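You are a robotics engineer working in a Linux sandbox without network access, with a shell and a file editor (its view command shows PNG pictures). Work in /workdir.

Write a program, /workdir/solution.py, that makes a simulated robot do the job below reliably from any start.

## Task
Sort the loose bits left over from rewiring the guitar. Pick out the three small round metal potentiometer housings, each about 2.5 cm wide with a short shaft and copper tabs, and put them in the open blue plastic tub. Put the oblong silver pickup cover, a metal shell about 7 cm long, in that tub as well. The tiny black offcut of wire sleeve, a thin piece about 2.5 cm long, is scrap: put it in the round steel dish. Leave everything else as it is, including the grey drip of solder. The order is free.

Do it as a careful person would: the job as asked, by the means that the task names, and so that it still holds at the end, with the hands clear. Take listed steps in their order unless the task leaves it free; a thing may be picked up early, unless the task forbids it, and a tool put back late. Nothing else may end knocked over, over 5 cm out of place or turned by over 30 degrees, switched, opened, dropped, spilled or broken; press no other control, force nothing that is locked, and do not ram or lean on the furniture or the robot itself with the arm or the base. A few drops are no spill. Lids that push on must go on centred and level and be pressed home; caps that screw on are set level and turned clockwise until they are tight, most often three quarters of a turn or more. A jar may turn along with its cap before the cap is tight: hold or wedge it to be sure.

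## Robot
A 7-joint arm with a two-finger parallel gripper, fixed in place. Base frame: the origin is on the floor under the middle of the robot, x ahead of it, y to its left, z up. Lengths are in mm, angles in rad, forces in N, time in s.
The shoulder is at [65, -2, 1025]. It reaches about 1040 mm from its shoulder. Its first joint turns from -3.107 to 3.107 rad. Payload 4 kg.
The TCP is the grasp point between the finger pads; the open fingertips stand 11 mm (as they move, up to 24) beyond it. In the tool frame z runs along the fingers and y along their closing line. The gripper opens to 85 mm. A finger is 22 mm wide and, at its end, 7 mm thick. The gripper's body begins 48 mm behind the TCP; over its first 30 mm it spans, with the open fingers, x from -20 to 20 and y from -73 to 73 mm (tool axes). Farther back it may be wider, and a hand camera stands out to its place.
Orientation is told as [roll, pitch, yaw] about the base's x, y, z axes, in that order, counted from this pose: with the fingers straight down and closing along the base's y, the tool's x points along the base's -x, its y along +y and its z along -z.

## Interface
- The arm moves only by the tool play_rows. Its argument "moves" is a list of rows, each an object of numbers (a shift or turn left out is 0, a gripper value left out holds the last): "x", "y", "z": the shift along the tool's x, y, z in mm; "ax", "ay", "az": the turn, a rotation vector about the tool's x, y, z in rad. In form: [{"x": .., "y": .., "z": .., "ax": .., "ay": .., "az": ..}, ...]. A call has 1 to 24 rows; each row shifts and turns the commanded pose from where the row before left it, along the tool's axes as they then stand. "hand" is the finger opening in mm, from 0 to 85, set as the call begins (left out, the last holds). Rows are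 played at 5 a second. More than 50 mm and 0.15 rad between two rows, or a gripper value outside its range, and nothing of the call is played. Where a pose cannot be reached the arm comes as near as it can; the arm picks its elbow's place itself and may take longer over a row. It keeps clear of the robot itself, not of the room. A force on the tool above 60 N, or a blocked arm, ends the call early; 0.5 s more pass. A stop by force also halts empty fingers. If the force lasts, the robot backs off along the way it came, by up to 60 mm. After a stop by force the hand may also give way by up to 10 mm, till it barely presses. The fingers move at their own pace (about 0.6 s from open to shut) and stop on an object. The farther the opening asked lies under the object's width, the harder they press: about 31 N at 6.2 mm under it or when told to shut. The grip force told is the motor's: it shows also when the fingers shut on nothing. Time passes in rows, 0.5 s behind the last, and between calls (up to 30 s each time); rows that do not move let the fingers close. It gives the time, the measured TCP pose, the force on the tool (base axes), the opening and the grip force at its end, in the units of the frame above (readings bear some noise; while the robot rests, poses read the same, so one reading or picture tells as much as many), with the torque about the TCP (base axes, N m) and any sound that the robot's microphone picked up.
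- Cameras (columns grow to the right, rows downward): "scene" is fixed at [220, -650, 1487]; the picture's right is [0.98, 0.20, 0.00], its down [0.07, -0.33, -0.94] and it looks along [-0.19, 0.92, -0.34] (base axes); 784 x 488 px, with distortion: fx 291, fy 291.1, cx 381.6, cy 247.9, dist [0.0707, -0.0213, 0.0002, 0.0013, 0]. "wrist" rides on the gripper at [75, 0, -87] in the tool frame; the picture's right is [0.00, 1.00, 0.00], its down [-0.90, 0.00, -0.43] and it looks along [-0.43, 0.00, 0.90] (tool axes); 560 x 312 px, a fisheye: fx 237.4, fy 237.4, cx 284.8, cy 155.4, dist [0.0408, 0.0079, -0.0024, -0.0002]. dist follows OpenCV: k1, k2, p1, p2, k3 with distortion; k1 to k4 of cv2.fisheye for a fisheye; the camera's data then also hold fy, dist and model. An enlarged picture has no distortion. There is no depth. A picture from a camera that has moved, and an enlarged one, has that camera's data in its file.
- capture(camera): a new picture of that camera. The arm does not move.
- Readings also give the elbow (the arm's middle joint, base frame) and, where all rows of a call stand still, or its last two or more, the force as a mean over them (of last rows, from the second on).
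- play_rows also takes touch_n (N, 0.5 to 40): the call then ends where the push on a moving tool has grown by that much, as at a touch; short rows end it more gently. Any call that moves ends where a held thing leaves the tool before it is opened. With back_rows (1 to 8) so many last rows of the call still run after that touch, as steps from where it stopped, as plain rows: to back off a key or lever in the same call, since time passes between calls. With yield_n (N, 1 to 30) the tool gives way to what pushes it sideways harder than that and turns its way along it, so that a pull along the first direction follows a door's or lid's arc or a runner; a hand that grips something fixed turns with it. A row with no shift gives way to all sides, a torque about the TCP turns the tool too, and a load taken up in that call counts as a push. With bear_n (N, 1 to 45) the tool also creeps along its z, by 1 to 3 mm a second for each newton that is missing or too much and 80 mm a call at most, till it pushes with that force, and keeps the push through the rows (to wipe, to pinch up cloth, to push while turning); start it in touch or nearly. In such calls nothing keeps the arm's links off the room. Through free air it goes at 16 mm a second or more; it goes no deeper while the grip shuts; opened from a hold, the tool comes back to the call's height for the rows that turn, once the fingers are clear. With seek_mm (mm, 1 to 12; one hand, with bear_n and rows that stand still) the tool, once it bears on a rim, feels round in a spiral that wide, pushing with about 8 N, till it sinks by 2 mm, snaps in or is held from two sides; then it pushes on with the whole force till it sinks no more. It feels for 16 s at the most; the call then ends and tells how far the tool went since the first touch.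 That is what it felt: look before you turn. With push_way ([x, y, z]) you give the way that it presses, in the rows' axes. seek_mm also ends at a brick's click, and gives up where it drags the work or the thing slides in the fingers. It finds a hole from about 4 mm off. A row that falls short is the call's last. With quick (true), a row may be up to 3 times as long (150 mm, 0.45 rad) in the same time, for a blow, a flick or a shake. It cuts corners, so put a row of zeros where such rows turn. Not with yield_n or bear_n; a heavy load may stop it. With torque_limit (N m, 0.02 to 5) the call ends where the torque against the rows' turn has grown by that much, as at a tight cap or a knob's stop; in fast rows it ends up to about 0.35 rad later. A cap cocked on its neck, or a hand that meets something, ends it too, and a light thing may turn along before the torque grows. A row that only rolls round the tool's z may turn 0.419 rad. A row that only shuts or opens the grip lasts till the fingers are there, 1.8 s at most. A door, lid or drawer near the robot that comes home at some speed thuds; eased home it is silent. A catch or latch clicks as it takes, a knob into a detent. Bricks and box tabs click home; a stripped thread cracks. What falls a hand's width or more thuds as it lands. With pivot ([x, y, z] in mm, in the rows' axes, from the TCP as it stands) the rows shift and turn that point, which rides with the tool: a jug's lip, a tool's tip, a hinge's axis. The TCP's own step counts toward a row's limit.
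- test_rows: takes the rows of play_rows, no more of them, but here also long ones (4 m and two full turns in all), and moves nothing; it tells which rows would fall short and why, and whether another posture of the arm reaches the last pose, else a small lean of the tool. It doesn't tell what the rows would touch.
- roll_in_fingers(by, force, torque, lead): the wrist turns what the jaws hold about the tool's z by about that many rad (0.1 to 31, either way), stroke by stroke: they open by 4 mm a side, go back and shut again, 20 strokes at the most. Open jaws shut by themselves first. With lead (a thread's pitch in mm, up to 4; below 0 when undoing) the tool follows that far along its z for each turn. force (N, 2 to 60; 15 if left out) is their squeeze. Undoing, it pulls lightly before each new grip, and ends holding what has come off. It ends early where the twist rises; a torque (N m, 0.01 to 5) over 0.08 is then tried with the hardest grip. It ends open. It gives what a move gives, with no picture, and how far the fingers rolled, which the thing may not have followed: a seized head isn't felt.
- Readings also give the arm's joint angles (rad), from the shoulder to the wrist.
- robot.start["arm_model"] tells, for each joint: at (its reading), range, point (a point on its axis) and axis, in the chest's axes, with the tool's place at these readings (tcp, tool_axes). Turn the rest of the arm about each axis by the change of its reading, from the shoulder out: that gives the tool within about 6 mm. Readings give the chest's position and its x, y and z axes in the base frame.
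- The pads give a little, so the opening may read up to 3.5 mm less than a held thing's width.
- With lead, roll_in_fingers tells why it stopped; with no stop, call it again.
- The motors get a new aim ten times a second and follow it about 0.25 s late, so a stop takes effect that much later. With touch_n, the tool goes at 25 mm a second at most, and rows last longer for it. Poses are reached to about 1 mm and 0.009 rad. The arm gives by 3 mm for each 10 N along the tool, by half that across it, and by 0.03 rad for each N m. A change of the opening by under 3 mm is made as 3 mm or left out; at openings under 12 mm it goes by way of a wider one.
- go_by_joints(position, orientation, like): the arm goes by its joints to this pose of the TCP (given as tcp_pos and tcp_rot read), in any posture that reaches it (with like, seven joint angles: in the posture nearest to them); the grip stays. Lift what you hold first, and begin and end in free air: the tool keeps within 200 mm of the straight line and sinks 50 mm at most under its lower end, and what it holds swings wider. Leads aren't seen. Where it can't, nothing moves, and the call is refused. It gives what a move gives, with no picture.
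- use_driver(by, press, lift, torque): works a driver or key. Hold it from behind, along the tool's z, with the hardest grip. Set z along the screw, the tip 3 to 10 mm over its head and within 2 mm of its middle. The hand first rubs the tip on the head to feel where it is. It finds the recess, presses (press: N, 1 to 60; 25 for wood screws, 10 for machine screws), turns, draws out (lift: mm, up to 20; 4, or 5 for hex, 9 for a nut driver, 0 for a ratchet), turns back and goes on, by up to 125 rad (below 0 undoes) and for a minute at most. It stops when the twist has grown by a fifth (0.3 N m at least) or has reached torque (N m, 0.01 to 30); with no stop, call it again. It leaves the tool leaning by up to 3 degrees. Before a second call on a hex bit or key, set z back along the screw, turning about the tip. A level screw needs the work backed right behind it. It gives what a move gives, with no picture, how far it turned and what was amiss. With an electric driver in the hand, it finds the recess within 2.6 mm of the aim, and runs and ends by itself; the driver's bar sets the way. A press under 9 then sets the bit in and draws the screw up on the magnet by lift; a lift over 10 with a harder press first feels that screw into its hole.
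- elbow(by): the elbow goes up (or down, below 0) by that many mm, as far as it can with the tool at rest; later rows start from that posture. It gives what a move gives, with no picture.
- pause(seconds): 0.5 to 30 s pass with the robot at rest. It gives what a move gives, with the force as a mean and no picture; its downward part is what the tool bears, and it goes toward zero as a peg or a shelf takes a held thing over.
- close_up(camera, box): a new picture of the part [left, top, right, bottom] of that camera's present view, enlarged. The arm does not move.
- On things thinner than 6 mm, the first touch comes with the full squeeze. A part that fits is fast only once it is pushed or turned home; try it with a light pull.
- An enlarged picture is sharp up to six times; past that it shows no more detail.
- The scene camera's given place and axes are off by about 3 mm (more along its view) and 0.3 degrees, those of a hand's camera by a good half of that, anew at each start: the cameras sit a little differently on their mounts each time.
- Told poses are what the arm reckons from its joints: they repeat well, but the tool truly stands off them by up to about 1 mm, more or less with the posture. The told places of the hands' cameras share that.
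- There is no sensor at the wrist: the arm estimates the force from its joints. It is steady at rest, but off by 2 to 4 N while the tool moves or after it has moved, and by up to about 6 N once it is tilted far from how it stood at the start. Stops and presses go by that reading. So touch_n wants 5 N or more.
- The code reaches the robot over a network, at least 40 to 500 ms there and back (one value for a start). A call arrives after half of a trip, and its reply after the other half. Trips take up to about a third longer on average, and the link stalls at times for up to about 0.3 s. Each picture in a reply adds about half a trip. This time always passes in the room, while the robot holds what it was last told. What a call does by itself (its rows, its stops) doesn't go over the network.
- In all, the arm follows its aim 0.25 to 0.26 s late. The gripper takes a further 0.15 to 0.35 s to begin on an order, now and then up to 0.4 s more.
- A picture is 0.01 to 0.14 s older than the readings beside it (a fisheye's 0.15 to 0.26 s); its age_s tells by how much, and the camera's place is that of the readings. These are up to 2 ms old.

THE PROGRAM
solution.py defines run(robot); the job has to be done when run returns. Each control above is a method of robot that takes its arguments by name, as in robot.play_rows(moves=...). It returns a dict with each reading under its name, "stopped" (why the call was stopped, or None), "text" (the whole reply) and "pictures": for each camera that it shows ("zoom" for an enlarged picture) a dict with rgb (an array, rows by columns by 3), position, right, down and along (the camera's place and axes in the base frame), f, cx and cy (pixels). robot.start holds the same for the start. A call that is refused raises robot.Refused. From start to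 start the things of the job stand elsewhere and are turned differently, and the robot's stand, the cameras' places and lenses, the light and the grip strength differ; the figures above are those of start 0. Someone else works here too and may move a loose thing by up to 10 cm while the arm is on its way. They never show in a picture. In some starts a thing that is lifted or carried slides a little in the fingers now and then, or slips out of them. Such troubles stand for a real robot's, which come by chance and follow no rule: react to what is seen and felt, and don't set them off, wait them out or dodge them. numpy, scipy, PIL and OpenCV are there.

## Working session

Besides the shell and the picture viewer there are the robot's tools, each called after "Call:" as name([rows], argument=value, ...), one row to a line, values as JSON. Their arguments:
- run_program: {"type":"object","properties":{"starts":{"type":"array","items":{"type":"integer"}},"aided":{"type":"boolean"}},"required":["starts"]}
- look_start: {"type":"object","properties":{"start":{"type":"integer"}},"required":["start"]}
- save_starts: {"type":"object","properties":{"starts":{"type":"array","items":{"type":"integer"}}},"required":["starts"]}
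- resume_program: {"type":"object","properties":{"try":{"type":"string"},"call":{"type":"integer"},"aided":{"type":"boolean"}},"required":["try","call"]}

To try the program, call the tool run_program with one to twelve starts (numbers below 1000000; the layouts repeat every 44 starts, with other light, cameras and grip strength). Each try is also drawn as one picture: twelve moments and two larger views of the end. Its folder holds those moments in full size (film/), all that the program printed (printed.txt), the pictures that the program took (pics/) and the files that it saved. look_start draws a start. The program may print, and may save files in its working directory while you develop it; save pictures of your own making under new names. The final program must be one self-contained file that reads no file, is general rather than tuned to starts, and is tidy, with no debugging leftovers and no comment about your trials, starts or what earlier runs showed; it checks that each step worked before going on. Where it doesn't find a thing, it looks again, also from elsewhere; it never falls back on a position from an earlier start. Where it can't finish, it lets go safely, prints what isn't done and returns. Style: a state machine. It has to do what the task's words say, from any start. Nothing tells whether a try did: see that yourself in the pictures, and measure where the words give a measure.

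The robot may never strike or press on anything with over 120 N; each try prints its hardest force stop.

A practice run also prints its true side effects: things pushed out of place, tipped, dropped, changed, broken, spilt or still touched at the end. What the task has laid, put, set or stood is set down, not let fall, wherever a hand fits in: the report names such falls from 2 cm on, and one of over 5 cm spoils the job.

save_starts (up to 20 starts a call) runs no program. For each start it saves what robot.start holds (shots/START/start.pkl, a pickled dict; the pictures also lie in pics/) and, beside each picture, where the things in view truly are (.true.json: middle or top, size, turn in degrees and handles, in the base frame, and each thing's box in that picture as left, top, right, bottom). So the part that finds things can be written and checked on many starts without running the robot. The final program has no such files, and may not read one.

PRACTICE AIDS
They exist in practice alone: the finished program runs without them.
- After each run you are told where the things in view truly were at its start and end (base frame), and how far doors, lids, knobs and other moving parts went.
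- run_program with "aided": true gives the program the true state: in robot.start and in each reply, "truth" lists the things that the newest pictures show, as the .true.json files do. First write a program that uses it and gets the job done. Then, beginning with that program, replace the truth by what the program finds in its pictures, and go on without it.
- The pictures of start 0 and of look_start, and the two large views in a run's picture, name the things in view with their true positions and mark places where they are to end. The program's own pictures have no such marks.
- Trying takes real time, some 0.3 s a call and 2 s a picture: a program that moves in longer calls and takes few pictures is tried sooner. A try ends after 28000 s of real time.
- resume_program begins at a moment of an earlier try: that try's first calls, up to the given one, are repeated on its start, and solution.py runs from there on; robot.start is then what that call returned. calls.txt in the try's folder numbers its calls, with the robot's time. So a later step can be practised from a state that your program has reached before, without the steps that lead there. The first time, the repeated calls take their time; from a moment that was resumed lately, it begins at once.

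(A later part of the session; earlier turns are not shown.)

```bash
cd /workdir && cat parts/60_job.py parts/90_debug.py
```

```text
# ---------------------------------------------------------------- the job

# Where the hand stops to look over the bench, as (x, y, the way that the camera faces).
SURVEY = ((440, 100, 0.25), (630, 40, 0.1), (780, 100, 0.15), (740, 280, 0.4), (560, 250, 0.5), (410, 420, 1.5))
SEARCH = ((520, 260, 0.6), (680, 200, 0.3), (760, -20, 0), (600, -60, -0.1), (470, 130, 0.3),
          (620, 400, 0.9), (460, 520, 1.3), (380, 400, 1.6))
SURVEY_BOX = [160, 0, 410, 250]
STEREO_STEP = 45
LOOKOUT_HEIGHT = 410
MOST_TRIES = 10             # at taking a bit, for each bit that is wanted


class Job:
    """The state machine: each state is a method that returns the next state, or None at the end."""

    def __init__(self, robot):
        self.arm = Arm(robot)
        self.vessels = {"tub": Vessel("tub", 150, 100, 20, 45, 3, 4), "dish": Vessel("dish", 150, 150, 75, 42, 18, 14)}
        self.level = self.planner = None
        self.level_doubt = 11                       # till the bench has been felt
        self.hints = {kind: [] for kind in KINDS}   # places where bits are thought to lie
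        self.upsets = {kind: [] for kind in KINDS}  # places where a bit may have tumbled
        self.brought = dict.fromkeys(KINDS, 0)      # let go in or over their vessel
        self.stacked = dict.fromkeys(KINDS, 0)      # of these, set on top of others
        self.sorted = dict.fromkeys(KINDS, 0)       # and seen to lie there
        self.tries = dict.fromkeys(KINDS, 0)
        self.searches = dict.fromkeys(KINDS, 0)
        self.failed_grasps, self.blocked_spots = [], []
        self.kind = self.bit = self.grasp = self.spot = None
        self.misses = 0
        self.fell_near_vessel = self.reviewed = False

    # ---- helpers

    @property
    def vessel(self):
        return self.vessels[self.kind.home]

    def go(self, goals, opening=None, limit=BARRED):
        """Goes to the first of some poses to which there is a path; tells its index, or None."""
        options = {} if opening is None else {"hand": float(opening)}
        for index, goal in enumerate(goals):
            paths = self.planner.paths(goal, max(opening or 0, self.arm.opening), limit)
            if paths:
                return index if self.arm.travel(paths[0], **options) else None
        log("NO PATH")  # DBG
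        return None

    def upset_near(self, bit):
        return any(np.linalg.norm(bit.xy - place) < 150 for place in self.upsets[bit.kind])

    def sightings(self, view, kind, middle, half):
        """The bits of a kind that a view shows outside the vessels; odd shapes only where one may have tumbled."""
        return [bit for bit in find_bits(view, kind, self.level, middle, half)
                if all(vessel.beyond_rim(bit.xy) > -10 for vessel in self.vessels.values())
                and (bit.misfit < 1.2 or self.upset_near(bit))]

    def loose_bits(self, views, kind, middle=None):
        """The bits that the views show lying on the bench and not mounted on something, the surest first."""
        found, groups = [], []
        for view in views:
            found += self.sightings(view, kind, *((view.aim(self.level), 300) if middle is None else (middle, 150)))
        for bit in sorted(found, key=lambda bit: bit.misfit):
            group = next((group for group in groups if np.linalg.norm(group[0].xy - bit.xy) < 12), None)
            if group:
                group.append(bit)
                group[0].confirmed = True
            else:
                groups.append([bit])
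        groups.sort(key=lambda group: -sum(2 - bit.misfit for bit in group))
        log("seen", kind.name[:6], [(g[0].xy.round(1).tolist(), [round(s.misfit, 1) for s in g], round(height_error(g, self.level))) for g in groups])  # DBG
        return [group[0] for group in groups if len(self.failures_at(group[0])) < 6
                and height_error(group, self.level) < self.level_doubt + (14 if self.upset_near(group[0]) else 6)]

    def failures_at(self, bit):
        return [grasp for grasp in self.failed_grasps if np.linalg.norm(grasp.bit.xy - bit.xy) < 15]

    def locate(self, vessel, views):
        """Finds a vessel in the given views, or else in new ones from other places."""
        for stop in (*SEARCH, None):
            fits = [RimFit(view, vessel, self.level, view.eye[:2], 300).search() for view in views]
            fits = [fit for fit in fits if fit]
            if fits:
                _, vessel.xy, vessel.angle = max(fits, key=lambda fit: fit[0])
                log(vessel.name, round(_, 2), vessel.xy.round(), round(vessel.angle, 2), self.level)  # DBG
                return True
            if stop:
                self.arm.travel([self.arm.camera_down(stop[:2], stop[2])])
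                views = [self.arm.look()]
        return False

    def track(self, vessel, view):
        """Finds a vessel anew near its last place; tells how far its rim has moved, or None if unseen."""
        rim = RimFit(view, vessel, self.level, vessel.xy, 130)
        fit = rim.search() or rim.refine(vessel.xy, vessel.angle)
        log("track", vessel.name, fit and (round(fit[0], 2), fit[1].round(), round(fit[2], 2)))  # DBG
        if fit is None:
            return None
        shift, turn = np.linalg.norm(fit[1] - vessel.xy), wrap(fit[2] - vessel.angle, np.pi)
        vessel.xy, vessel.angle = fit[1], vessel.angle + turn
        return shift + abs(turn) * vessel.length / 2

    def count_in(self, vessel):
        """Looks into a vessel from above and notes what is sorted."""
        vessel.contents = []
        for height in (300, LOOKOUT_HEIGHT, 300):
            self.go(self.planner.lookouts(vessel.xy, height)[:10], 85)
            moved = self.track(vessel, self.arm.look())
            if moved is not None and moved < 30:
                view = self.arm.look_at(np.append(vessel.xy, self.level + vessel.height), 100)
                vessel.contents = find_contents(view, vessel, self.level)
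                break
        for kind, count in vessel.tally(self.brought).items():
            self.sorted[kind] = min(count + self.stacked[kind], self.brought[kind])
        log("contents", [(p.mean(0).round().tolist(), len(p)) for p in vessel.contents], list(self.sorted.values()))  # DBG

    def failed_pick(self):
        """Backs out of a grasp that didn't take, to look at the bit again."""
        arm, grasp = self.arm, self.grasp
        log("FAILED PICK")  # DBG
        arm.set_fingers(grasp.opening)
        arm.follow([shifted(arm.pose, 10 * UP), drawn_back(grasp.pose, APPROACH)], 20)
        self.failed_grasps.append(grasp)
        self.upsets[self.kind].append(self.bit.xy)
        self.hints[self.kind].insert(0, self.bit.xy)
        return self.choose

    # ---- states

    def prepare(self):
        self.arm.set_fingers(85)
        return self.survey if self.arm.go_home() or self.arm.go_home() else self.report

    def survey(self):
        """Finds the bench's height, what stands on it, the vessels and the bits."""
        arm, pairs, zooms = self.arm, [], []
        for *xy, facing in SURVEY:
            pose = arm.camera_down(xy, facing)
            arm.travel([shifted(pose, (STEREO_STEP, 0, 0) if xy[0] < 500 else (0, 0, 0))])
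            second = arm.look()
            arm.follow([shifted(arm.pose, (-STEREO_STEP, 0, 0))])
            pairs.append((arm.look(), second))
            zooms.append(arm.look(SURVEY_BOX))
        self.level = float(np.median([bench_level(a, b)[0] for a, b in pairwise(zooms[:4])]))
        for vessel in self.vessels.values():
            if not self.locate(vessel, [view for pair in pairs for view in pair]):
                print(f"The {vessel.name} was not found.")
                return self.report
        room = Room(self.level)
        for pair in pairs:
            room.add(*pair)
        room.settle(self.vessels.values())
        self.planner = Planner(arm, room, self.vessels)
        for kind in KINDS:
            self.hints[kind] = [bit.xy for bit in self.loose_bits(zooms, kind)]
        return self.choose

    def choose(self):
        """Turns to the next kind that is short: where it was seen, or else to a search."""
        wanted = [kind for kind in KINDS
                  if self.sorted[kind] < kind.count and self.tries[kind] < MOST_TRIES * kind.count]
        for kind in wanted:
            if self.hints[kind]:
                self.kind = kind
                return self.inspect
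        for kind in wanted:
            if self.searches[kind] < 2:
                self.kind = kind
                return self.search
        return self.park if self.reviewed else self.review

    def search(self):
        """Looks over the bench again, from other places, for a kind that is short."""
        arm, views = self.arm, []
        for *xy, facing in SEARCH if self.searches[self.kind] == 0 else SURVEY:
            self.go([arm.camera_down(xy, facing)], 85)
            views.append(arm.look(SURVEY_BOX))
        self.searches[self.kind] += 1
        self.hints[self.kind] = [bit.xy for bit in self.loose_bits(views, self.kind)]
        return self.choose

    def inspect(self):
        """Looks down, from two places, on where a bit should lie."""
        arm, kind = self.arm, self.kind
        place = self.hints[kind].pop(0)
        self.go(self.planner.lookouts(place, LOOKOUT_HEIGHT)[:10], 85)
        views = [arm.look_at(np.append(place, self.level), 150)]
        self.go(self.planner.side_steps(place))
        views.append(arm.look_at(np.append(place, self.level), 150))
        for vessel in self.vessels.values():
            if vessel.beyond_rim(place) < 50:
                self.track(vessel, arm.look())
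        found = [bit for bit in self.loose_bits(views, kind, place)
                 if bit.confirmed or bit.misfit < 0.4 or self.upset_near(bit)]
        fell_near_vessel, self.fell_near_vessel = self.fell_near_vessel, False
        if not found:
            self.brought[kind] += fell_near_vessel
            return self.take_stock if fell_near_vessel else self.choose
        self.bit = min(found, key=lambda s: s.misfit + np.linalg.norm(s.xy - place) / 100)
        hints = self.hints[kind] + [s.xy for s in found]
        self.hints[kind] = [xy for index, xy in enumerate(hints)
                            if all(np.linalg.norm(xy - other) > 15 for other in [self.bit.xy, *hints[:index]])]
        return self.approach

    def approach(self):
        """Brings the open fingers up to the bit and takes a last, close look at it."""
        arm, bit = self.arm, self.bit
        self.tries[bit.kind] += 1
        failed = self.failures_at(bit)
        grasps = self.planner.grasps(bit, failed)[:40:8]
        index = self.go([drawn_back(grasp.pose, APPROACH) for grasp in grasps], grasps[0].opening) if grasps else None
        if index is None:
            return self.choose
        self.grasp = grasp = grasps[index]
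        log("grasp", bit.xy.round(1), grasp.pose.round(2), grasp.pitch, grasp.opening)  # DBG
        view = arm.look_at(np.append(bit.xy, self.level), 70)
        near = [s for s in self.sightings(view, bit.kind, bit.xy, 70) if np.linalg.norm(s.xy - bit.xy) < 8]
        log("near", [(s.xy.round(1).tolist(), round(s.misfit, 2)) for s in near])  # DBG
        if near:
            grasp.pose[:2] += near[0].xy - bit.xy
            self.bit = grasp.bit = near[0]
        elif not failed:
            log("FAILED LOOK")  # DBG
            self.failed_grasps.append(grasp)
            self.hints[bit.kind].insert(0, bit.xy)
            return self.choose
        elif bit.misfit > 0.8 or not bit.confirmed:
            log("FAILED LOOK twice")  # DBG
            return self.choose
        return self.pick

    def pick(self):
        """Feels for the bench with the fingertips, shuts them on the bit and lifts it."""
        arm, grasp = self.arm, self.grasp
        if abs(arm.opening - grasp.opening) > 3:
            arm.set_fingers(grasp.opening)
        clear = arm.follow([drawn_back(grasp.pose, 25)], 20, touch_n=10)
        early = arm.touch_down(grasp.pose, self.level_doubt) if clear else None
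        if early is None or early > self.level_doubt + 1.5 * len(self.failures_at(self.bit)):
            return self.failed_pick()
        rise = early + 0.5 + tip_reach(grasp.width) - tip_reach(grasp.opening)
        arm.follow([shifted(grasp.pose, rise * UP)])
        arm.set_fingers(0)
        log("shut", arm.readings["finger_gap"], arm.readings["gripper_force"], arm.readings["wrist_force"], (arm.pose - grasp.pose).round(1))  # DBG
        if not max(self.kind.top - 3, 2) < arm.opening < 1.33 * grasp.width:
            return self.failed_pick()
        self.level = self.planner.level = self.level + early
        self.level_doubt = 3
        arm.load = Load(grasp, arm.pose, arm.opening, self.level)
        self.misses, self.blocked_spots = 0, []
        raised = shifted(arm.pose, 10 * UP)
        arm.follow([raised, drawn_back(raised, 35)], 15)
        return self.carry

    def carry(self):
        """Takes the load over the middle of its vessel, and makes sure that the vessel is still there."""
        arm, vessel = self.arm, self.vessel
        if arm.lost_load:
            return self.recover
        self.misses += 1
        if self.misses > 6:
            return self.put_back
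        more = sum(kind.count - self.sorted[kind] for kind in KINDS if kind.home == vessel.name) > 1
        spots = self.planner.set_downs(arm.load, vessel, more, self.blocked_spots)[:150:30]
        lift = vessel.height + RIM_MARGIN - vessel.floor
        index = self.go([pose_of((*vessel.xy, spot[2] + lift), spot[3], spot[4:]) for spot in spots])
        if index is None:
            return self.carry
        was = vessel.xy
        moved = self.track(vessel, arm.look())
        over = arm.pose
        for back, up in ((80, 20), (40, 90), (0, 200)):
            if moved is None and self.go([shifted(over, (*(back * heading(over[3])), up))], limit=10) is not None:
                moved = self.track(vessel, arm.look())
        if moved is None or moved > 10:
            return self.carry
        self.spot = shifted(spots[index], (*(vessel.xy - was), 0))
        log("spot", self.spot.round(2), arm.opening)  # DBG
        return self.set_down

    def set_down(self):
        """Lowers the load till it stands on the vessel's floor, and lets go."""
        arm, vessel = self.arm, self.vessel
        above = shifted(self.spot, (vessel.height + RIM_MARGIN - vessel.floor) * UP)
        early = arm.touch_down(self.spot, 6) if arm.travel([above]) else None
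        if arm.lost_load:
            return self.recover
        allowed = 16 if len(self.blocked_spots) < 2 else 26     # in a full vessel, on top of the rest
        if early is None or early > allowed or not RimFit(arm.look(), vessel, self.level, vessel.xy, 0).holds():
            log("FAILED SET-DOWN", early)  # DBG
            self.blocked_spots.append(self.spot)
            arm.follow([shifted(arm.pose, (above[2] - arm.pose[2]) * UP)], 15)
            return self.carry
        arm.follow([shifted(arm.pose, 0.7 * UP)])
        opening, arm.load = arm.load.release_opening, None
        arm.set_fingers(opening)
        arm.follow([shifted(above, 15 * UP)], 15)
        self.brought[self.kind] += 1
        self.stacked[self.kind] += bool(early > 7 and vessel.contents)
        return self.take_stock

    def take_stock(self):
        """Checks that the bit lies in its vessel; if not, it is looked for round about."""
        self.count_in(self.vessel)
        self.reviewed = False
        if self.sorted[self.kind] < self.brought[self.kind]:
            self.hints[self.kind].append(self.vessel.xy)
            self.upsets[self.kind].append(self.vessel.xy)
        return self.choose

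    def recover(self):
        """The load has slipped out: it is looked for where it fell, and then in its vessel."""
        arm = self.arm
        arm.load = None
        place = arm.pose[:2]
        log("SLIP", arm.pose.round(1))  # DBG
        if self.vessel.beyond_rim(place) < 10:
            arm.follow([shifted(arm.pose, max(self.level + 100 - arm.pose[2], 0) * UP)], 20)
        self.hints[self.kind].insert(0, place)
        self.upsets[self.kind].append(place)
        self.fell_near_vessel = self.vessel.beyond_rim(place) < 80
        return self.inspect

    def put_back(self):
        """The load can't be placed: it is set down where it was taken, for another try later."""
        arm, load = self.arm, self.arm.load
        self.go([shifted(load.taken_at, 45 * UP)])
        arm.touch_down(pose_of((*arm.pose[:2], load.taken_at[2]), arm.pose[3], arm.pose[4:]), 6)
        arm.load = None
        arm.set_fingers(load.release_opening)
        arm.follow([shifted(arm.pose, 60 * UP)], 20)
        self.hints[load.kind].append(load.taken_at[:2])
        self.tries[load.kind] += MOST_TRIES // 2
        return self.choose

    def review(self):
        """A last look into the tub and the dish."""
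        for vessel in self.vessels.values():
            self.count_in(vessel)
        self.reviewed = True
        return self.choose

    def park(self):
        self.go([self.arm.HOME], 85)
        return self.report

    def after_refusal(self, state):
        """The state that ends the job safely from here."""
        self.tries = {kind: MOST_TRIES * kind.count for kind in KINDS}
        self.reviewed = True
        if self.planner is None or state in (self.put_back, self.park):
            return self.report
        return self.put_back if self.arm.load else self.park

    def report(self):
        for kind in KINDS:
            if self.sorted[kind] < kind.count:
                print(f"Not done: {kind.count - self.sorted[kind]} of {kind.count} {kind.name}(s) "
                      f"not seen in the {kind.home}.")
        if all(self.sorted[kind] == kind.count for kind in KINDS):
            print("Done: the pots and the cover are in the tub, the offcut is in the dish.")
        return None


def run(robot):
    np.set_printoptions(suppress=True, linewidth=200, legacy="1.25")  # DBG
    job = Job(robot)
    state = job.prepare
    while state:
        STATE[0] = state.__name__  # DBG
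        log("==", state.__name__, job.arm.readings["clock"], len(RECORDS))  # DBG
        try:
            state = state()
        except robot.Refused as refusal:
            print(f"The robot refused a call: {refusal}")
            state = job.after_refusal(state)


RECORDS, STATE, LOG, TRACK = [], [""], [], []


def record(*things):
    RECORDS.append((STATE[0], *things))


def log(*things):
    LOG.append(" ".join(map(str, things)))


plain_run = run


def run(robot):
    try:
        plain_run(robot)
    finally:
        import pickle
        pickle.dump(RECORDS, open("records.pkl", "wb"))
        pickle.dump(TRACK, open("track.pkl", "wb"))
        open("log.txt", "w").write("\n".join(LOG) + "\n")
```

```bash
cd /workdir && cp built.py solution.py && cat chk.sh
```

```text
#!/bin/bash
# usage: chk.sh RUN
for d in /workdir/runs/$1_start*; do echo "== $(basename $d) grasp: $(grep 'grasp cost' $d/log.txt | awk '{printf "%s ",$3}') down: $(grep -A2 '== set_down' $d/log.txt | grep '^touch' | tr -d '[]' | awk '{printf "%s ",$4}')"; grep -E 'STOP|NO TOUCH|FAILED|SLIP|NO PATH|== search|== put_back' $d/log.txt | cut -c1-${2:-170}; grep contents $d/log.txt | tail -2 | head -1; done
```

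Call:
run_program(starts=[10,11,14,7,20,21,22,25,26,27])

```text
start 10: the program ran to its end; ended at 463 s after 266 calls; force stops 0; side effects: none; picture: runs/014_start10/film.png
truly, at the start (base frame, mm): spare pot middle [666.0, 310.0, 770.0], turned -132.0 degrees; parts tub middle [330.0, 570.0, 782.0], turned -90.0 degrees; spare pot middle [681.0, 256.0, 770.0], turned 108.0 degrees; spare pot middle [590.0, 250.0, 770.0], turned -10.0 degrees; pickup cover middle [757.0, 242.0, 767.0], turned -57.0 degrees; sleeve offcut middle [810.0, 209.0, 762.0], turned -100.0 degrees; steel parts dish middle [350.0, 300.0, 781.0], turned 180.0 degrees; angled jack plug middle [443.0, 426.0, 766.0], turned 85.0 degrees; extension socket middle [368.0, 115.0, 783.0], turned -10.0 degrees; soldering iron plug middle [360.0, 70.0, 783.0], turned -10.0 degrees; dry tip sponge middle [464.0, 61.0, 811.0], turned 169.0 degrees; small pick bag middle [503.0, 528.0, 769.0], turned 175.0 degrees; guitar lead middle [547.0, 533.0, 764.0]; soldering iron middle [447.0, -28.0, 835.0], turned -11.0 degrees; soldering stand middle [449.0, -14.0, 804.0], turned 169.0 degrees; marker pen cap middle [284.0, -31.0, 767.0], turned -172.0 degrees
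truly, at the end (base frame, mm): spare pot middle [312.0, 600.0, 774.0], turned 71.0 degrees; parts tub middle [330.0, 570.0, 782.0], turned -90.0 degrees; spare pot middle [333.0, 570.0, 774.0], turned 164.0 degrees; spare pot middle [353.0, 605.0, 774.0], turned -67.0 degrees; pickup cover middle [327.0, 542.0, 771.0], turned 0.0 degrees; sleeve offcut middle [339.0, 310.0, 776.0], turned -45.0 degrees; steel parts dish middle [350.0, 300.0, 781.0], turned 180.0 degrees; dry tip sponge middle [464.0, 61.0, 811.0], turned 169.0 degrees; soldering iron middle [447.0, -28.0, 835.0], turned -11.0 degrees; extension socket middle [368.0, 115.0, 783.0], turned -10.0 degrees; soldering iron plug middle [360.0, 70.0, 783.0], turned -10.0 degrees; soldering stand middle [449.0, -14.0, 804.0], turned 169.0 degrees; soldering iron cord middle [497.0, -2.0, 767.0]; marker pen cap middle [284.0, -31.0, 767.0], turned -172.0 degrees; marker pen middle [290.0, -77.0, 766.0], turned -172.0 degrees; drill chuck middle [768.0, 367.0, 958.0], turned to 0.0 degrees (shut 0.0, open 360.0)
truly, parts that move: drill chuck turns from 0 (shut) to 360 (open) degrees: 0 at the start, 0 to 0 on the way, 0 at the end; soldering iron switch slides from 0 (shut) to 8 (open) mm: 0 at the start, 0 to 0 on the way, 0 at the end; drill clutch ring turns from 0 (shut) to 180 (open) degrees: 0 at the start, 0 to 0 on the way, 0 at the end; drill trigger slides from 0 (shut) to 7 (open) mm: -0 at the start, -0 to -0 on the way, -0 at the end; drill battery release latch turns from 0 (shut) to 12 (open) degrees: -0 at the start, -0 to -0 on the way, -0 at the end; sixth string tuning peg turns from 0 (shut) to 360 (open) degrees: 0 at the start, 0 to 0 on the way, 0 at the end; drill direction switch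 slides from -4 (shut) to 4 (open) mm: -4 at the start, -4 to -4 on the way, -4 at the end; tuner power key slides from 0 (shut) to 2 (open) mm: -0 at the start, -0 to -0 on the way, -0 at the end
Done: the pots and the cover are in the tub, the offcut is in the dish.

start 11: the program ran to its end; ended at 373 s after 226 calls; force stops 0; side effects: none; picture: runs/014_start11/film.png
truly, at the start (base frame, mm): spare pot middle [530.0, 360.0, 770.0], turned 180.0 degrees; parts tub middle [330.0, 620.0, 782.0], turned -90.0 degrees; spare pot middle [455.0, 295.0, 770.0], turned -44.0 degrees; spare pot middle [651.0, 226.0, 770.0], turned 141.0 degrees; pickup cover middle [747.0, 255.0, 767.0], turned -90.0 degrees; steel parts dish middle [350.0, 350.0, 781.0], turned 180.0 degrees; dry tip sponge middle [464.0, 111.0, 811.0], turned 169.0 degrees; extension socket middle [368.0, 165.0, 783.0], turned -10.0 degrees; soldering iron middle [447.0, 22.0, 835.0], turned -11.0 degrees; soldering iron plug middle [360.0, 120.0, 783.0], turned -10.0 degrees; soldering stand middle [449.0, 36.0, 804.0], turned 169.0 degrees; soldering iron cord middle [497.0, 48.0, 767.0]; marker pen cap middle [284.0, 19.0, 767.0], turned -172.0 degrees; marker pen middle [290.0, -27.0, 766.0], turned -172.0 degrees; angled jack plug middle [443.0, 476.0, 766.0], turned 85.0 degrees
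truly, at the end (base frame, mm): spare pot middle [331.0, 623.0, 774.0], turned 179.0 degrees; parts tub middle [330.0, 620.0, 782.0], turned -90.0 degrees; spare pot middle [312.0, 653.0, 774.0], turned -79.0 degrees; spare pot middle [348.0, 656.0, 774.0], turned 112.0 degrees; pickup cover middle [330.0, 591.0, 771.0], turned 0.0 degrees; sleeve offcut middle [333.0, 369.0, 776.0], turned 135.0 degrees; steel parts dish middle [350.0, 350.0, 781.0], turned 180.0 degrees; soldering iron middle [447.0, 22.0, 835.0], turned -11.0 degrees; dry tip sponge middle [464.0, 111.0, 811.0], turned 169.0 degrees; soldering stand middle [449.0, 36.0, 804.0], turned 169.0 degrees; soldering iron plug middle [360.0, 120.0, 783.0], turned -10.0 degrees; extension socket middle [368.0, 165.0, 783.0], turned -10.0 degrees; soldering iron cord middle [497.0, 48.0, 767.0]; marker pen cap middle [284.0, 19.0, 767.0], turned -172.0 degrees; marker pen middle [290.0, -27.0, 766.0], turned -172.0 degrees; wiring jig middle [640.0, -160.0, 777.0], turned 180.0 degrees
truly, parts that move: drill chuck turns from 0 (shut) to 360 (open) degrees: 0 at the start, 0 to 0 on the way, 0 at the end; soldering iron switch slides from 0 (shut) to 8 (open) mm: 0 at the start, 0 to 0 on the way, 0 at the end; drill clutch ring turns from 0 (shut) to 180 (open) degrees: 0 at the start, 0 to 0 on the way, 0 at the end; drill trigger slides from 0 (shut) to 7 (open) mm: -0 at the start, -0 to -0 on the way, -0 at the end; drill battery release latch turns from 0 (shut) to 12 (open) degrees: -0 at the start, -0 to -0 on the way, -0 at the end; drill direction switch slides from -4 (shut) to 4 (open) mm: -4 at the start, -4 to -4 on the way, -4 at the end; fifth string tuning peg turns from 0 (shut) to 360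 (open) degrees: 0 at the start, 0 to 0 on the way, 0 at the end; sixth string tuning peg turns from 0 (shut) to 360 (open) degrees: 0 at the start, 0 to 0 on the way, 0 at the end
Done: the pots and the cover are in the tub, the offcut is in the dish.

start 14: the program ran to its end; ended at 392 s after 244 calls; force stops 0; side effects: none; picture: runs/014_start14/film.png
truly, at the start (base frame, mm): spare pot middle [659.0, 123.0, 770.0], turned 54.0 degrees; parts tub middle [330.0, 570.0, 782.0], turned -90.0 degrees; spare pot middle [641.0, 288.0, 770.0], turned 72.0 degrees; spare pot middle [699.0, 260.0, 770.0], turned -101.0 degrees; pickup cover middle [782.0, 245.0, 767.0], turned -67.0 degrees; steel parts dish middle [350.0, 300.0, 781.0], turned 180.0 degrees; soldering iron switch middle [442.0, -53.0, 846.0], slid to 0.0 (shut 0.0, open 8.0); dry tip sponge middle [464.0, 61.0, 811.0], turned 169.0 degrees; soldering iron middle [447.0, -28.0, 835.0], turned -11.0 degrees; soldering stand middle [449.0, -14.0, 804.0], turned 169.0 degrees; soldering iron plug middle [360.0, 70.0, 783.0], turned -10.0 degrees; extension socket middle [368.0, 115.0, 783.0], turned -10.0 degrees; soldering iron cord middle [497.0, -2.0, 767.0]; marker pen cap middle [284.0, -31.0, 767.0], turned -172.0 degrees; marker pen middle [290.0, -77.0, 766.0], turned -172.0 degrees
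truly, at the end (base frame, mm): spare pot middle [348.0, 602.0, 774.0], turned 76.0 degrees; parts tub middle [330.0, 570.0, 782.0], turned -90.0 degrees; spare pot middle [336.0, 573.0, 780.0], turned 166.0 degrees; spare pot middle [316.0, 603.0, 774.0], turned 69.0 degrees; pickup cover middle [330.0, 543.0, 771.0], turned 0.0 degrees; sleeve offcut middle [355.0, 304.0, 776.0], turned 61.0 degrees; steel parts dish middle [350.0, 300.0, 781.0], turned 180.0 degrees; dry tip sponge middle [464.0, 61.0, 811.0], turned 169.0 degrees; soldering iron switch middle [442.0, -53.0, 846.0], slid to 0.0 (shut 0.0, open 8.0); soldering iron middle [447.0, -28.0, 835.0], turned -11.0 degrees; extension socket middle [368.0, 115.0, 783.0], turned -10.0 degrees; soldering iron plug middle [360.0, 70.0, 783.0], turned -10.0 degrees; soldering stand middle [449.0, -14.0, 804.0], turned 169.0 degrees; soldering iron cord middle [497.0, -2.0, 767.0]; marker pen cap middle [284.0, -31.0, 767.0], turned -172.0 degrees; marker pen middle [290.0, -77.0, 766.0], turned -172.0 degrees
truly, parts that move: soldering iron switch slides from 0 (shut) to 8 (open) mm: 0 at the start, 0 to 0 on the way, 0 at the end; drill chuck turns from 0 (shut) to 360 (open) degrees: 0 at the start, 0 to 0 on the way, 0 at the end; drill clutch ring turns from 0 (shut) to 180 (open) degrees: 0 at the start, 0 to 0 on the way, 0 at the end; drill trigger slides from 0 (shut) to 7 (open) mm: -0 at the start, -0 to -0 on the way, -0 at the end; drill battery release latch turns from 0 (shut) to 12 (open) degrees: -0 at the start, -0 to -0 on the way, -0 at the end; drill direction switch slides from -4 (shut) to 4 (open) mm: -4 at the start, -4 to -4 on the way, -4 at the end; sixth string tuning peg turns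 from 0 (shut) to 360 (open) degrees: 0 at the start, 0 to 0 on the way, 0 at the end; fifth string tuning peg turns from 0 (shut) to 360 (open) degrees: 0 at the start, 0 to 0 on the way, 0 at the end
Done: the pots and the cover are in the tub, the offcut is in the dish.

start 7: the program ran to its end; ended at 351 s after 232 calls; force stops 0; side effects: none; picture: runs/014_start7/film.png
truly, at the start (base frame, mm): spare pot middle [697.0, 321.0, 770.0], turned 86.0 degrees; parts tub middle [330.0, 570.0, 782.0], turned -90.0 degrees; spare pot middle [458.0, 299.0, 770.0], turned -105.0 degrees; spare pot middle [647.0, 255.0, 770.0], turned 53.0 degrees; pickup cover middle [738.0, 225.0, 767.0], turned 105.0 degrees; steel parts dish middle [350.0, 300.0, 781.0], turned 180.0 degrees; angled jack plug middle [443.0, 426.0, 766.0], turned 85.0 degrees; extension socket middle [368.0, 115.0, 783.0], turned -10.0 degrees; extension lead middle [194.0, 305.0, 1494.0]; soldering iron plug middle [360.0, 71.0, 783.0], turned -10.0 degrees; small pick bag middle [503.0, 528.0, 769.0], turned 175.0 degrees; dry tip sponge middle [464.0, 62.0, 811.0], turned 169.0 degrees
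truly, at the end (base frame, mm): spare pot middle [346.0, 537.0, 774.0], turned 59.0 degrees; parts tub middle [330.0, 570.0, 782.0], turned -90.0 degrees; spare pot middle [330.0, 561.0, 774.0], turned -177.0 degrees; spare pot middle [306.0, 536.0, 774.0], turned 94.0 degrees; pickup cover middle [327.0, 598.0, 771.0], turned 178.0 degrees; sleeve offcut middle [352.0, 303.0, 776.0], turned 149.0 degrees; steel parts dish middle [350.0, 300.0, 781.0], turned -180.0 degrees; dry tip sponge middle [464.0, 62.0, 811.0], turned 169.0 degrees; soldering iron middle [447.0, -28.0, 835.0], turned -11.0 degrees; extension socket middle [361.0, 117.0, 783.0], turned -8.0 degrees; soldering iron plug middle [355.0, 72.0, 783.0], turned -8.0 degrees; soldering stand middle [449.0, -14.0, 804.0], turned 169.0 degrees; soldering iron cord middle [497.0, -2.0, 767.0]; marker pen cap middle [284.0, -31.0, 767.0], turned -172.0 degrees; marker pen middle [290.0, -77.0, 766.0], turned -172.0 degrees; drill chuck middle [768.0, 367.0, 958.0], turned to 0.0 degrees (shut 0.0, open 360.0)
truly, parts that move: drill chuck turns from 0 (shut) to 360 (open) degrees: 0 at the start, 0 to 0 on the way, 0 at the end; drill clutch ring turns from 0 (shut) to 180 (open) degrees: 0 at the start, 0 to 0 on the way, 0 at the end; drill trigger slides from 0 (shut) to 7 (open) mm: -0 at the start, -0 to -0 on the way, -0 at the end; drill battery release latch turns from 0 (shut) to 12 (open) degrees: -0 at the start, -0 to -0 on the way, -0 at the end; drill direction switch slides from -4 (shut) to 4 (open) mm: -4 at the start, -4 to -4 on the way, -4 at the end; sixth string tuning peg turns from 0 (shut) to 360 (open) degrees: 0 at the start, 0 to 0 on the way, 0 at the end; fifth string tuning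 peg turns from 0 (shut) to 360 (open) degrees: 0 at the start, 0 to 0 on the way, 0 at the end; fourth string tuning peg turns from 0 (shut) to 360 (open) degrees: 0 at the start, 0 to 0 on the way, 0 at the end
Done: the pots and the cover are in the tub, the offcut is in the dish.

start 20: the program ran to its end; ended at 430 s after 269 calls; force stops 0; side effects: none; picture: runs/014_start20/film.png
truly, at the start (base frame, mm): spare pot middle [804.0, 278.0, 770.0], turned -49.0 degrees; parts tub middle [380.0, 570.0, 782.0], turned -90.0 degrees; spare pot middle [690.0, 304.0, 770.0], turned 111.0 degrees; spare pot middle [708.0, 165.0, 770.0], turned -12.0 degrees; pickup cover middle [617.0, 282.0, 767.0], turned 33.0 degrees; steel parts dish middle [400.0, 300.0, 781.0], turned 180.0 degrees; angled jack plug middle [493.0, 426.0, 766.0], turned 85.0 degrees; extension socket middle [418.0, 115.0, 783.0], turned -10.0 degrees; small pick bag middle [553.0, 528.0, 769.0], turned 175.0 degrees; soldering iron plug middle [410.0, 70.0, 783.0], turned -10.0 degrees; fourth string tuning peg middle [337.0, 721.0, 810.0], turned to 0.0 degrees (shut 0.0, open 360.0); fifth string tuning peg middle [377.0, 721.0, 808.0], turned to 0.0 degrees (shut 0.0, open 360.0); sixth string tuning peg middle [417.0, 721.0, 807.0], turned to 0.0 degrees (shut 0.0, open 360.0); guitar lead middle [597.0, 533.0, 764.0]; dry tip sponge middle [514.0, 61.0, 811.0], turned 169.0 degrees
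truly, at the end (base frame, mm): spare pot middle [382.0, 571.0, 774.0], turned -26.0 degrees; parts tub middle [380.0, 570.0, 782.0], turned -90.0 degrees; spare pot middle [361.0, 607.0, 774.0], turned 99.0 degrees; spare pot middle [404.0, 609.0, 774.0], turned -58.0 degrees; pickup cover middle [381.0, 544.0, 771.0], turned 0.0 degrees; sleeve offcut middle [380.0, 316.0, 776.0], turned 135.0 degrees; steel parts dish middle [400.0, 300.0, 781.0], turned 180.0 degrees; dry tip sponge middle [514.0, 61.0, 811.0], turned 169.0 degrees; soldering iron middle [497.0, -28.0, 835.0], turned -11.0 degrees; extension socket middle [411.0, 116.0, 783.0], turned -8.0 degrees; soldering iron plug middle [405.0, 72.0, 783.0], turned -8.0 degrees; soldering stand middle [499.0, -14.0, 804.0], turned 169.0 degrees; soldering iron cord middle [547.0, -2.0, 767.0]; marker pen cap middle [334.0, -31.0, 767.0], turned -172.0 degrees; marker pen middle [340.0, -77.0, 766.0], turned -172.0 degrees; angled jack plug middle [493.0, 426.0, 766.0], turned 85.0 degrees
truly, parts that move: fourth string tuning peg turns from 0 (shut) to 360 (open) degrees: 0 at the start, 0 to 0 on the way, 0 at the end; fifth string tuning peg turns from 0 (shut) to 360 (open) degrees: 0 at the start, 0 to 0 on the way, 0 at the end; sixth string tuning peg turns from 0 (shut) to 360 (open) degrees: 0 at the start, 0 to 0 on the way, 0 at the end; drill chuck turns from 0 (shut) to 360 (open) degrees: 0 at the start, 0 to 0 on the way, 0 at the end; soldering iron switch slides from 0 (shut) to 8 (open) mm: 0 at the start, 0 to 0 on the way, 0 at the end; drill clutch ring turns from 0 (shut) to 180 (open) degrees: 0 at the start, 0 to 0 on the way, 0 at the end; drill trigger slides from 0 (shut) to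 7 (open) mm: -0 at the start, -0 to -0 on the way, -0 at the end; drill battery release latch turns from 0 (shut) to 12 (open) degrees: -0 at the start, -0 to -0 on the way, -0 at the end
Done: the pots and the cover are in the tub, the offcut is in the dish.

start 21: the program ran to its end; ended at 397 s after 230 calls; force stops 0; side effects: none; picture: runs/014_start21/film.png
truly, at the start (base frame, mm): spare pot middle [530.0, 360.0, 770.0], turned 180.0 degrees; parts tub middle [330.0, 620.0, 782.0], turned -90.0 degrees; spare pot middle [736.0, 346.0, 770.0], turned 165.0 degrees; spare pot middle [741.0, 282.0, 770.0], turned 164.0 degrees; pickup cover middle [680.0, 178.0, 767.0], turned 132.0 degrees; steel parts dish middle [350.0, 350.0, 781.0], turned 180.0 degrees; dry tip sponge middle [464.0, 111.0, 811.0], turned 169.0 degrees; soldering iron switch middle [442.0, -3.0, 846.0], slid to 0.0 (shut 0.0, open 8.0); soldering iron middle [447.0, 22.0, 835.0], turned -11.0 degrees; extension socket middle [368.0, 165.0, 783.0], turned -10.0 degrees; soldering iron plug middle [360.0, 120.0, 783.0], turned -10.0 degrees; soldering stand middle [449.0, 36.0, 804.0], turned 169.0 degrees; soldering iron cord middle [497.0, 48.0, 767.0]; marker pen cap middle [284.0, 19.0, 767.0], turned -172.0 degrees; marker pen middle [290.0, -27.0, 766.0], turned -172.0 degrees; angled jack plug middle [443.0, 476.0, 766.0], turned 85.0 degrees
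truly, at the end (base frame, mm): spare pot middle [330.0, 621.0, 774.0], turned -178.0 degrees; parts tub middle [330.0, 620.0, 782.0], turned -90.0 degrees; spare pot middle [343.0, 655.0, 774.0], turned 91.0 degrees; spare pot middle [311.0, 652.0, 774.0], turned 107.0 degrees; pickup cover middle [331.0, 591.0, 771.0], turned 180.0 degrees; sleeve offcut middle [354.0, 360.0, 776.0], turned 75.0 degrees; steel parts dish middle [350.0, 350.0, 781.0], turned 180.0 degrees; soldering iron middle [447.0, 22.0, 835.0], turned -11.0 degrees; dry tip sponge middle [464.0, 111.0, 811.0], turned 169.0 degrees; soldering stand middle [449.0, 36.0, 804.0], turned 169.0 degrees; soldering iron plug middle [360.0, 120.0, 783.0], turned -10.0 degrees; extension socket middle [368.0, 165.0, 783.0], turned -10.0 degrees; soldering iron cord middle [497.0, 48.0, 767.0]; marker pen cap middle [284.0, 19.0, 767.0], turned -172.0 degrees; marker pen middle [290.0, -27.0, 766.0], turned -172.0 degrees; wiring jig middle [640.0, -160.0, 777.0], turned 180.0 degrees
truly, parts that move: soldering iron switch slides from 0 (shut) to 8 (open) mm: 0 at the start, 0 to 0 on the way, 0 at the end; drill chuck turns from 0 (shut) to 360 (open) degrees: 0 at the start, 0 to 0 on the way, 0 at the end; drill clutch ring turns from 0 (shut) to 180 (open) degrees: 0 at the start, 0 to 0 on the way, 0 at the end; drill trigger slides from 0 (shut) to 7 (open) mm: -0 at the start, -0 to -0 on the way, -0 at the end; drill battery release latch turns from 0 (shut) to 12 (open) degrees: -0 at the start, -0 to -0 on the way, -0 at the end; drill direction switch slides from -4 (shut) to 4 (open) mm: -4 at the start, -4 to -4 on the way, -4 at the end; sixth string tuning peg turns from 0 (shut) to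 360 (open) degrees: 0 at the start, 0 to 0 on the way, 0 at the end; fifth string tuning peg turns from 0 (shut) to 360 (open) degrees: 0 at the start, 0 to 0 on the way, 0 at the end
Done: the pots and the cover are in the tub, the offcut is in the dish.

start 22: the program ran to its end; ended at 401 s after 254 calls; force stops 0; side effects: none; picture: runs/014_start22/film.png
truly, at the start (base frame, mm): spare pot middle [708.0, 318.0, 770.0], turned 93.0 degrees; parts tub middle [380.0, 570.0, 782.0], turned -90.0 degrees; spare pot middle [638.0, 290.0, 770.0], turned -143.0 degrees; spare pot middle [704.0, 72.0, 770.0], turned 97.0 degrees; pickup cover middle [741.0, 209.0, 767.0], turned -35.0 degrees; steel parts dish middle [400.0, 300.0, 781.0], turned 180.0 degrees; dry tip sponge middle [514.0, 61.0, 811.0], turned 169.0 degrees; extension socket middle [418.0, 115.0, 783.0], turned -10.0 degrees; soldering iron plug middle [410.0, 70.0, 783.0], turned -10.0 degrees; soldering iron middle [497.0, -28.0, 835.0], turned -11.0 degrees; soldering stand middle [499.0, -14.0, 804.0], turned 169.0 degrees; soldering iron cord middle [547.0, -2.0, 767.0]; marker pen cap middle [334.0, -31.0, 767.0], turned -172.0 degrees; angled jack plug middle [493.0, 426.0, 766.0], turned 85.0 degrees; marker pen middle [340.0, -77.0, 766.0], turned -172.0 degrees
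truly, at the end (base frame, mm): spare pot middle [398.0, 601.0, 774.0], turned 90.0 degrees; parts tub middle [380.0, 570.0, 782.0], turned -90.0 degrees; spare pot middle [380.0, 576.0, 774.0], turned 11.0 degrees; spare pot middle [363.0, 604.0, 774.0], turned 71.0 degrees; pickup cover middle [379.0, 541.0, 771.0], turned 0.0 degrees; sleeve offcut middle [406.0, 305.0, 776.0], turned -150.0 degrees; steel parts dish middle [400.0, 300.0, 781.0], turned 180.0 degrees; dry tip sponge middle [514.0, 61.0, 811.0], turned 169.0 degrees; soldering iron middle [497.0, -28.0, 835.0], turned -11.0 degrees; extension socket middle [418.0, 115.0, 783.0], turned -10.0 degrees; soldering iron plug middle [410.0, 70.0, 783.0], turned -10.0 degrees; soldering stand middle [499.0, -14.0, 804.0], turned 169.0 degrees; soldering iron cord middle [547.0, -2.0, 767.0]; marker pen cap middle [334.0, -31.0, 767.0], turned -172.0 degrees; marker pen middle [340.0, -77.0, 766.0], turned -172.0 degrees; angled jack plug middle [493.0, 426.0, 766.0], turned 85.0 degrees
truly, parts that move: drill chuck turns from 0 (shut) to 360 (open) degrees: 0 at the start, 0 to 0 on the way, 0 at the end; soldering iron switch slides from 0 (shut) to 8 (open) mm: 0 at the start, 0 to 0 on the way, 0 at the end; drill clutch ring turns from 0 (shut) to 180 (open) degrees: 0 at the start, 0 to 0 on the way, 0 at the end; drill trigger slides from 0 (shut) to 7 (open) mm: -0 at the start, -0 to -0 on the way, -0 at the end; drill battery release latch turns from 0 (shut) to 12 (open) degrees: -0 at the start, -0 to -0 on the way, -0 at the end; sixth string tuning peg turns from 0 (shut) to 360 (open) degrees: 0 at the start, 0 to 0 on the way, 0 at the end; fifth string tuning peg turns from 0 (shut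) to 360 (open) degrees: 0 at the start, 0 to 0 on the way, 0 at the end; drill direction switch slides from -4 (shut) to 4 (open) mm: -4 at the start, -4 to -4 on the way, -4 at the end
Done: the pots and the cover are in the tub, the offcut is in the dish.

start 25: the program ran to its end; ended at 442 s after 280 calls; force stops 0; side effects: none; picture: runs/014_start25/film.png
truly, at the start (base frame, mm): spare pot middle [716.0, 290.0, 770.0], turned 10.0 degrees; parts tub middle [330.0, 570.0, 782.0], turned -90.0 degrees; spare pot middle [726.0, 218.0, 770.0], turned -22.0 degrees; spare pot middle [475.0, 313.0, 770.0], turned -178.0 degrees; pickup cover middle [646.0, 275.0, 767.0], turned 146.0 degrees; sleeve offcut middle [502.0, 274.0, 762.0], turned -176.0 degrees; steel parts dish middle [350.0, 300.0, 781.0], turned 180.0 degrees; soldering iron switch middle [442.0, -53.0, 846.0], slid to 0.0 (shut 0.0, open 8.0); soldering iron middle [447.0, -28.0, 835.0], turned -11.0 degrees; soldering stand middle [449.0, -14.0, 804.0], turned 169.0 degrees; dry tip sponge middle [464.0, 61.0, 811.0], turned 169.0 degrees; soldering iron cord middle [497.0, -2.0, 767.0]; soldering iron plug middle [360.0, 70.0, 783.0], turned -10.0 degrees; extension socket middle [368.0, 115.0, 783.0], turned -10.0 degrees; marker pen middle [290.0, -77.0, 766.0], turned -172.0 degrees; marker pen cap middle [284.0, -31.0, 767.0], turned -172.0 degrees
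truly, at the end (base frame, mm): spare pot middle [312.0, 604.0, 774.0], turned 88.0 degrees; parts tub middle [330.0, 570.0, 782.0], turned -90.0 degrees; spare pot middle [319.0, 578.0, 774.0], turned -17.0 degrees; spare pot middle [351.0, 608.0, 774.0], turned 74.0 degrees; pickup cover middle [333.0, 543.0, 771.0], turned 180.0 degrees; sleeve offcut middle [344.0, 297.0, 776.0], turned -180.0 degrees; steel parts dish middle [350.0, 300.0, 781.0], turned 180.0 degrees; dry tip sponge middle [464.0, 61.0, 811.0], turned 169.0 degrees; soldering iron middle [447.0, -28.0, 835.0], turned -11.0 degrees; extension socket middle [368.0, 115.0, 783.0], turned -10.0 degrees; soldering iron plug middle [360.0, 70.0, 783.0], turned -10.0 degrees; soldering stand middle [449.0, -14.0, 804.0], turned 169.0 degrees; soldering iron cord middle [497.0, -2.0, 767.0]; marker pen cap middle [284.0, -31.0, 767.0], turned -172.0 degrees; marker pen middle [290.0, -77.0, 766.0], turned -172.0 degrees; drill chuck middle [768.0, 367.0, 958.0], turned to 0.0 degrees (shut 0.0, open 360.0)
truly, parts that move: soldering iron switch slides from 0 (shut) to 8 (open) mm: 0 at the start, 0 to 0 on the way, 0 at the end; drill chuck turns from 0 (shut) to 360 (open) degrees: 0 at the start, 0 to 0 on the way, 0 at the end; drill clutch ring turns from 0 (shut) to 180 (open) degrees: 0 at the start, 0 to 0 on the way, 0 at the end; drill trigger slides from 0 (shut) to 7 (open) mm: -0 at the start, -0 to -0 on the way, -0 at the end; drill battery release latch turns from 0 (shut) to 12 (open) degrees: -0 at the start, -0 to -0 on the way, -0 at the end; tuner power key slides from 0 (shut) to 2 (open) mm: -0 at the start, -0 to -0 on the way, -0 at the end; drill direction switch slides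 from -4 (shut) to 4 (open) mm: -4 at the start, -4 to -4 on the way, -4 at the end; sixth string tuning peg turns from 0 (shut) to 360 (open) degrees: 0 at the start, 0 to 0 on the way, 0 at the end
Done: the pots and the cover are in the tub, the offcut is in the dish.

start 26: the program ran to its end; ended at 395 s after 239 calls; force stops 0; side effects: none; picture: runs/014_start26/film.png
truly, at the start (base frame, mm): spare pot middle [545.0, 240.0, 770.0], turned 16.0 degrees; parts tub middle [380.0, 570.0, 782.0], turned -90.0 degrees; spare pot middle [503.0, 300.0, 770.0], turned 89.0 degrees; spare pot middle [803.0, 266.0, 770.0], turned 39.0 degrees; pickup cover middle [621.0, 252.0, 767.0], turned 163.0 degrees; steel parts dish middle [400.0, 300.0, 781.0], turned 180.0 degrees; extension socket middle [418.0, 115.0, 783.0], turned -10.0 degrees; dry tip sponge middle [514.0, 61.0, 811.0], turned 169.0 degrees; soldering iron plug middle [410.0, 70.0, 783.0], turned -10.0 degrees; angled jack plug middle [493.0, 426.0, 766.0], turned 85.0 degrees; soldering iron switch middle [492.0, -53.0, 846.0], slid to 0.0 (shut 0.0, open 8.0); soldering stand middle [499.0, -14.0, 804.0], turned 169.0 degrees; soldering iron middle [497.0, -28.0, 835.0], turned -11.0 degrees; soldering iron cord middle [547.0, -2.0, 767.0]; drill chuck middle [818.0, 366.0, 958.0], turned to 0.0 degrees (shut 0.0, open 360.0); small pick bag middle [553.0, 528.0, 769.0], turned 175.0 degrees
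truly, at the end (base frame, mm): spare pot middle [355.0, 601.0, 774.0], turned 71.0 degrees; parts tub middle [380.0, 568.0, 782.0], turned -90.0 degrees; spare pot middle [398.0, 602.0, 774.0], turned 92.0 degrees; spare pot middle [376.0, 565.0, 774.0], turned 72.0 degrees; pickup cover middle [380.0, 538.0, 771.0], turned -179.0 degrees; sleeve offcut middle [391.0, 314.0, 776.0], turned -60.0 degrees; steel parts dish middle [400.0, 300.0, 781.0], turned 180.0 degrees; dry tip sponge middle [514.0, 61.0, 811.0], turned 169.0 degrees; soldering iron middle [497.0, -28.0, 835.0], turned -11.0 degrees; extension socket middle [418.0, 115.0, 783.0], turned -10.0 degrees; soldering iron plug middle [410.0, 70.0, 783.0], turned -10.0 degrees; soldering stand middle [499.0, -14.0, 804.0], turned 169.0 degrees; soldering iron cord middle [547.0, -2.0, 767.0]; marker pen cap middle [334.0, -31.0, 767.0], turned -172.0 degrees; marker pen middle [340.0, -77.0, 766.0], turned -172.0 degrees; angled jack plug middle [493.0, 426.0, 766.0], turned 85.0 degrees
truly, parts that move: soldering iron switch slides from 0 (shut) to 8 (open) mm: 0 at the start, 0 to 0 on the way, 0 at the end; drill chuck turns from 0 (shut) to 360 (open) degrees: 0 at the start, 0 to 0 on the way, 0 at the end; drill clutch ring turns from 0 (shut) to 180 (open) degrees: 0 at the start, 0 to 0 on the way, 0 at the end; drill trigger slides from 0 (shut) to 7 (open) mm: -0 at the start, -0 to -0 on the way, -0 at the end; drill battery release latch turns from 0 (shut) to 12 (open) degrees: -0 at the start, -0 to -0 on the way, -0 at the end; drill direction switch slides from -4 (shut) to 4 (open) mm: -4 at the start, -4 to -4 on the way, -4 at the end; sixth string tuning peg turns from 0 (shut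) to 360 (open) degrees: 0 at the start, 0 to 0 on the way, 0 at the end; fifth string tuning peg turns from 0 (shut) to 360 (open) degrees: 0 at the start, 0 to 0 on the way, 0 at the end
Done: the pots and the cover are in the tub, the offcut is in the dish.

start 27: the program ran to its end; ended at 423 s after 218 calls; force stops 0; side effects: none; picture: runs/014_start27/film.png
truly, at the start (base frame, mm): spare pot middle [505.0, 345.0, 770.0], turned 49.0 degrees; parts tub middle [330.0, 620.0, 782.0], turned -90.0 degrees; spare pot middle [578.0, 335.0, 770.0], turned 86.0 degrees; spare pot middle [713.0, 329.0, 770.0], turned 35.0 degrees; pickup cover middle [637.0, 348.0, 767.0], turned -85.0 degrees; steel parts dish middle [350.0, 350.0, 781.0], turned 180.0 degrees; soldering iron switch middle [442.0, -3.0, 846.0], slid to 0.0 (shut 0.0, open 8.0); soldering iron middle [447.0, 22.0, 835.0], turned -11.0 degrees; soldering stand middle [449.0, 36.0, 804.0], turned 169.0 degrees; dry tip sponge middle [464.0, 111.0, 811.0], turned 169.0 degrees; soldering iron cord middle [497.0, 48.0, 767.0]; marker pen middle [290.0, -27.0, 766.0], turned -172.0 degrees; wiring jig middle [640.0, -160.0, 777.0], turned 180.0 degrees; marker pen cap middle [284.0, 19.0, 767.0], turned -172.0 degrees; soldering iron plug middle [360.0, 120.0, 783.0], turned -10.0 degrees; solder reel middle [543.0, -298.0, 773.0], turned 180.0 degrees
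truly, at the end (base frame, mm): spare pot middle [325.0, 622.0, 774.0], turned -16.0 degrees; parts tub middle [330.0, 619.0, 782.0], turned -90.0 degrees; spare pot middle [349.0, 651.0, 774.0], turned 72.0 degrees; spare pot middle [312.0, 652.0, 774.0], turned 98.0 degrees; pickup cover middle [326.0, 586.0, 771.0], turned 0.0 degrees; sleeve offcut middle [359.0, 356.0, 776.0], turned -165.0 degrees; steel parts dish middle [350.0, 350.0, 781.0], turned 180.0 degrees; soldering iron middle [447.0, 22.0, 835.0], turned -11.0 degrees; dry tip sponge middle [464.0, 111.0, 811.0], turned 169.0 degrees; soldering stand middle [449.0, 36.0, 804.0], turned 169.0 degrees; soldering iron plug middle [360.0, 120.0, 783.0], turned -10.0 degrees; extension socket middle [368.0, 165.0, 783.0], turned -10.0 degrees; soldering iron cord middle [497.0, 48.0, 767.0]; marker pen cap middle [284.0, 19.0, 767.0], turned -172.0 degrees; marker pen middle [290.0, -27.0, 766.0], turned -172.0 degrees; wiring jig middle [640.0, -160.0, 777.0], turned 180.0 degrees
truly, parts that move: soldering iron switch slides from 0 (shut) to 8 (open) mm: 0 at the start, 0 to 0 on the way, 0 at the end; drill chuck turns from 0 (shut) to 360 (open) degrees: 0 at the start, 0 to 0 on the way, 0 at the end; drill clutch ring turns from 0 (shut) to 180 (open) degrees: 0 at the start, 0 to 0 on the way, 0 at the end; drill trigger slides from 0 (shut) to 7 (open) mm: -0 at the start, -0 to -0 on the way, -0 at the end; drill battery release latch turns from 0 (shut) to 12 (open) degrees: -0 at the start, -0 to -0 on the way, -0 at the end; drill direction switch slides from -4 (shut) to 4 (open) mm: -4 at the start, -4 to -4 on the way, -4 at the end; sixth string tuning peg turns from 0 (shut) to 360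 (open) degrees: 0 at the start, 0 to 0 on the way, 0 at the end; fifth string tuning peg turns from 0 (shut) to 360 (open) degrees: 0 at the start, 0 to 0 on the way, 0 at the end
Done: the pots and the cover are in the tub, the offcut is in the dish.
```

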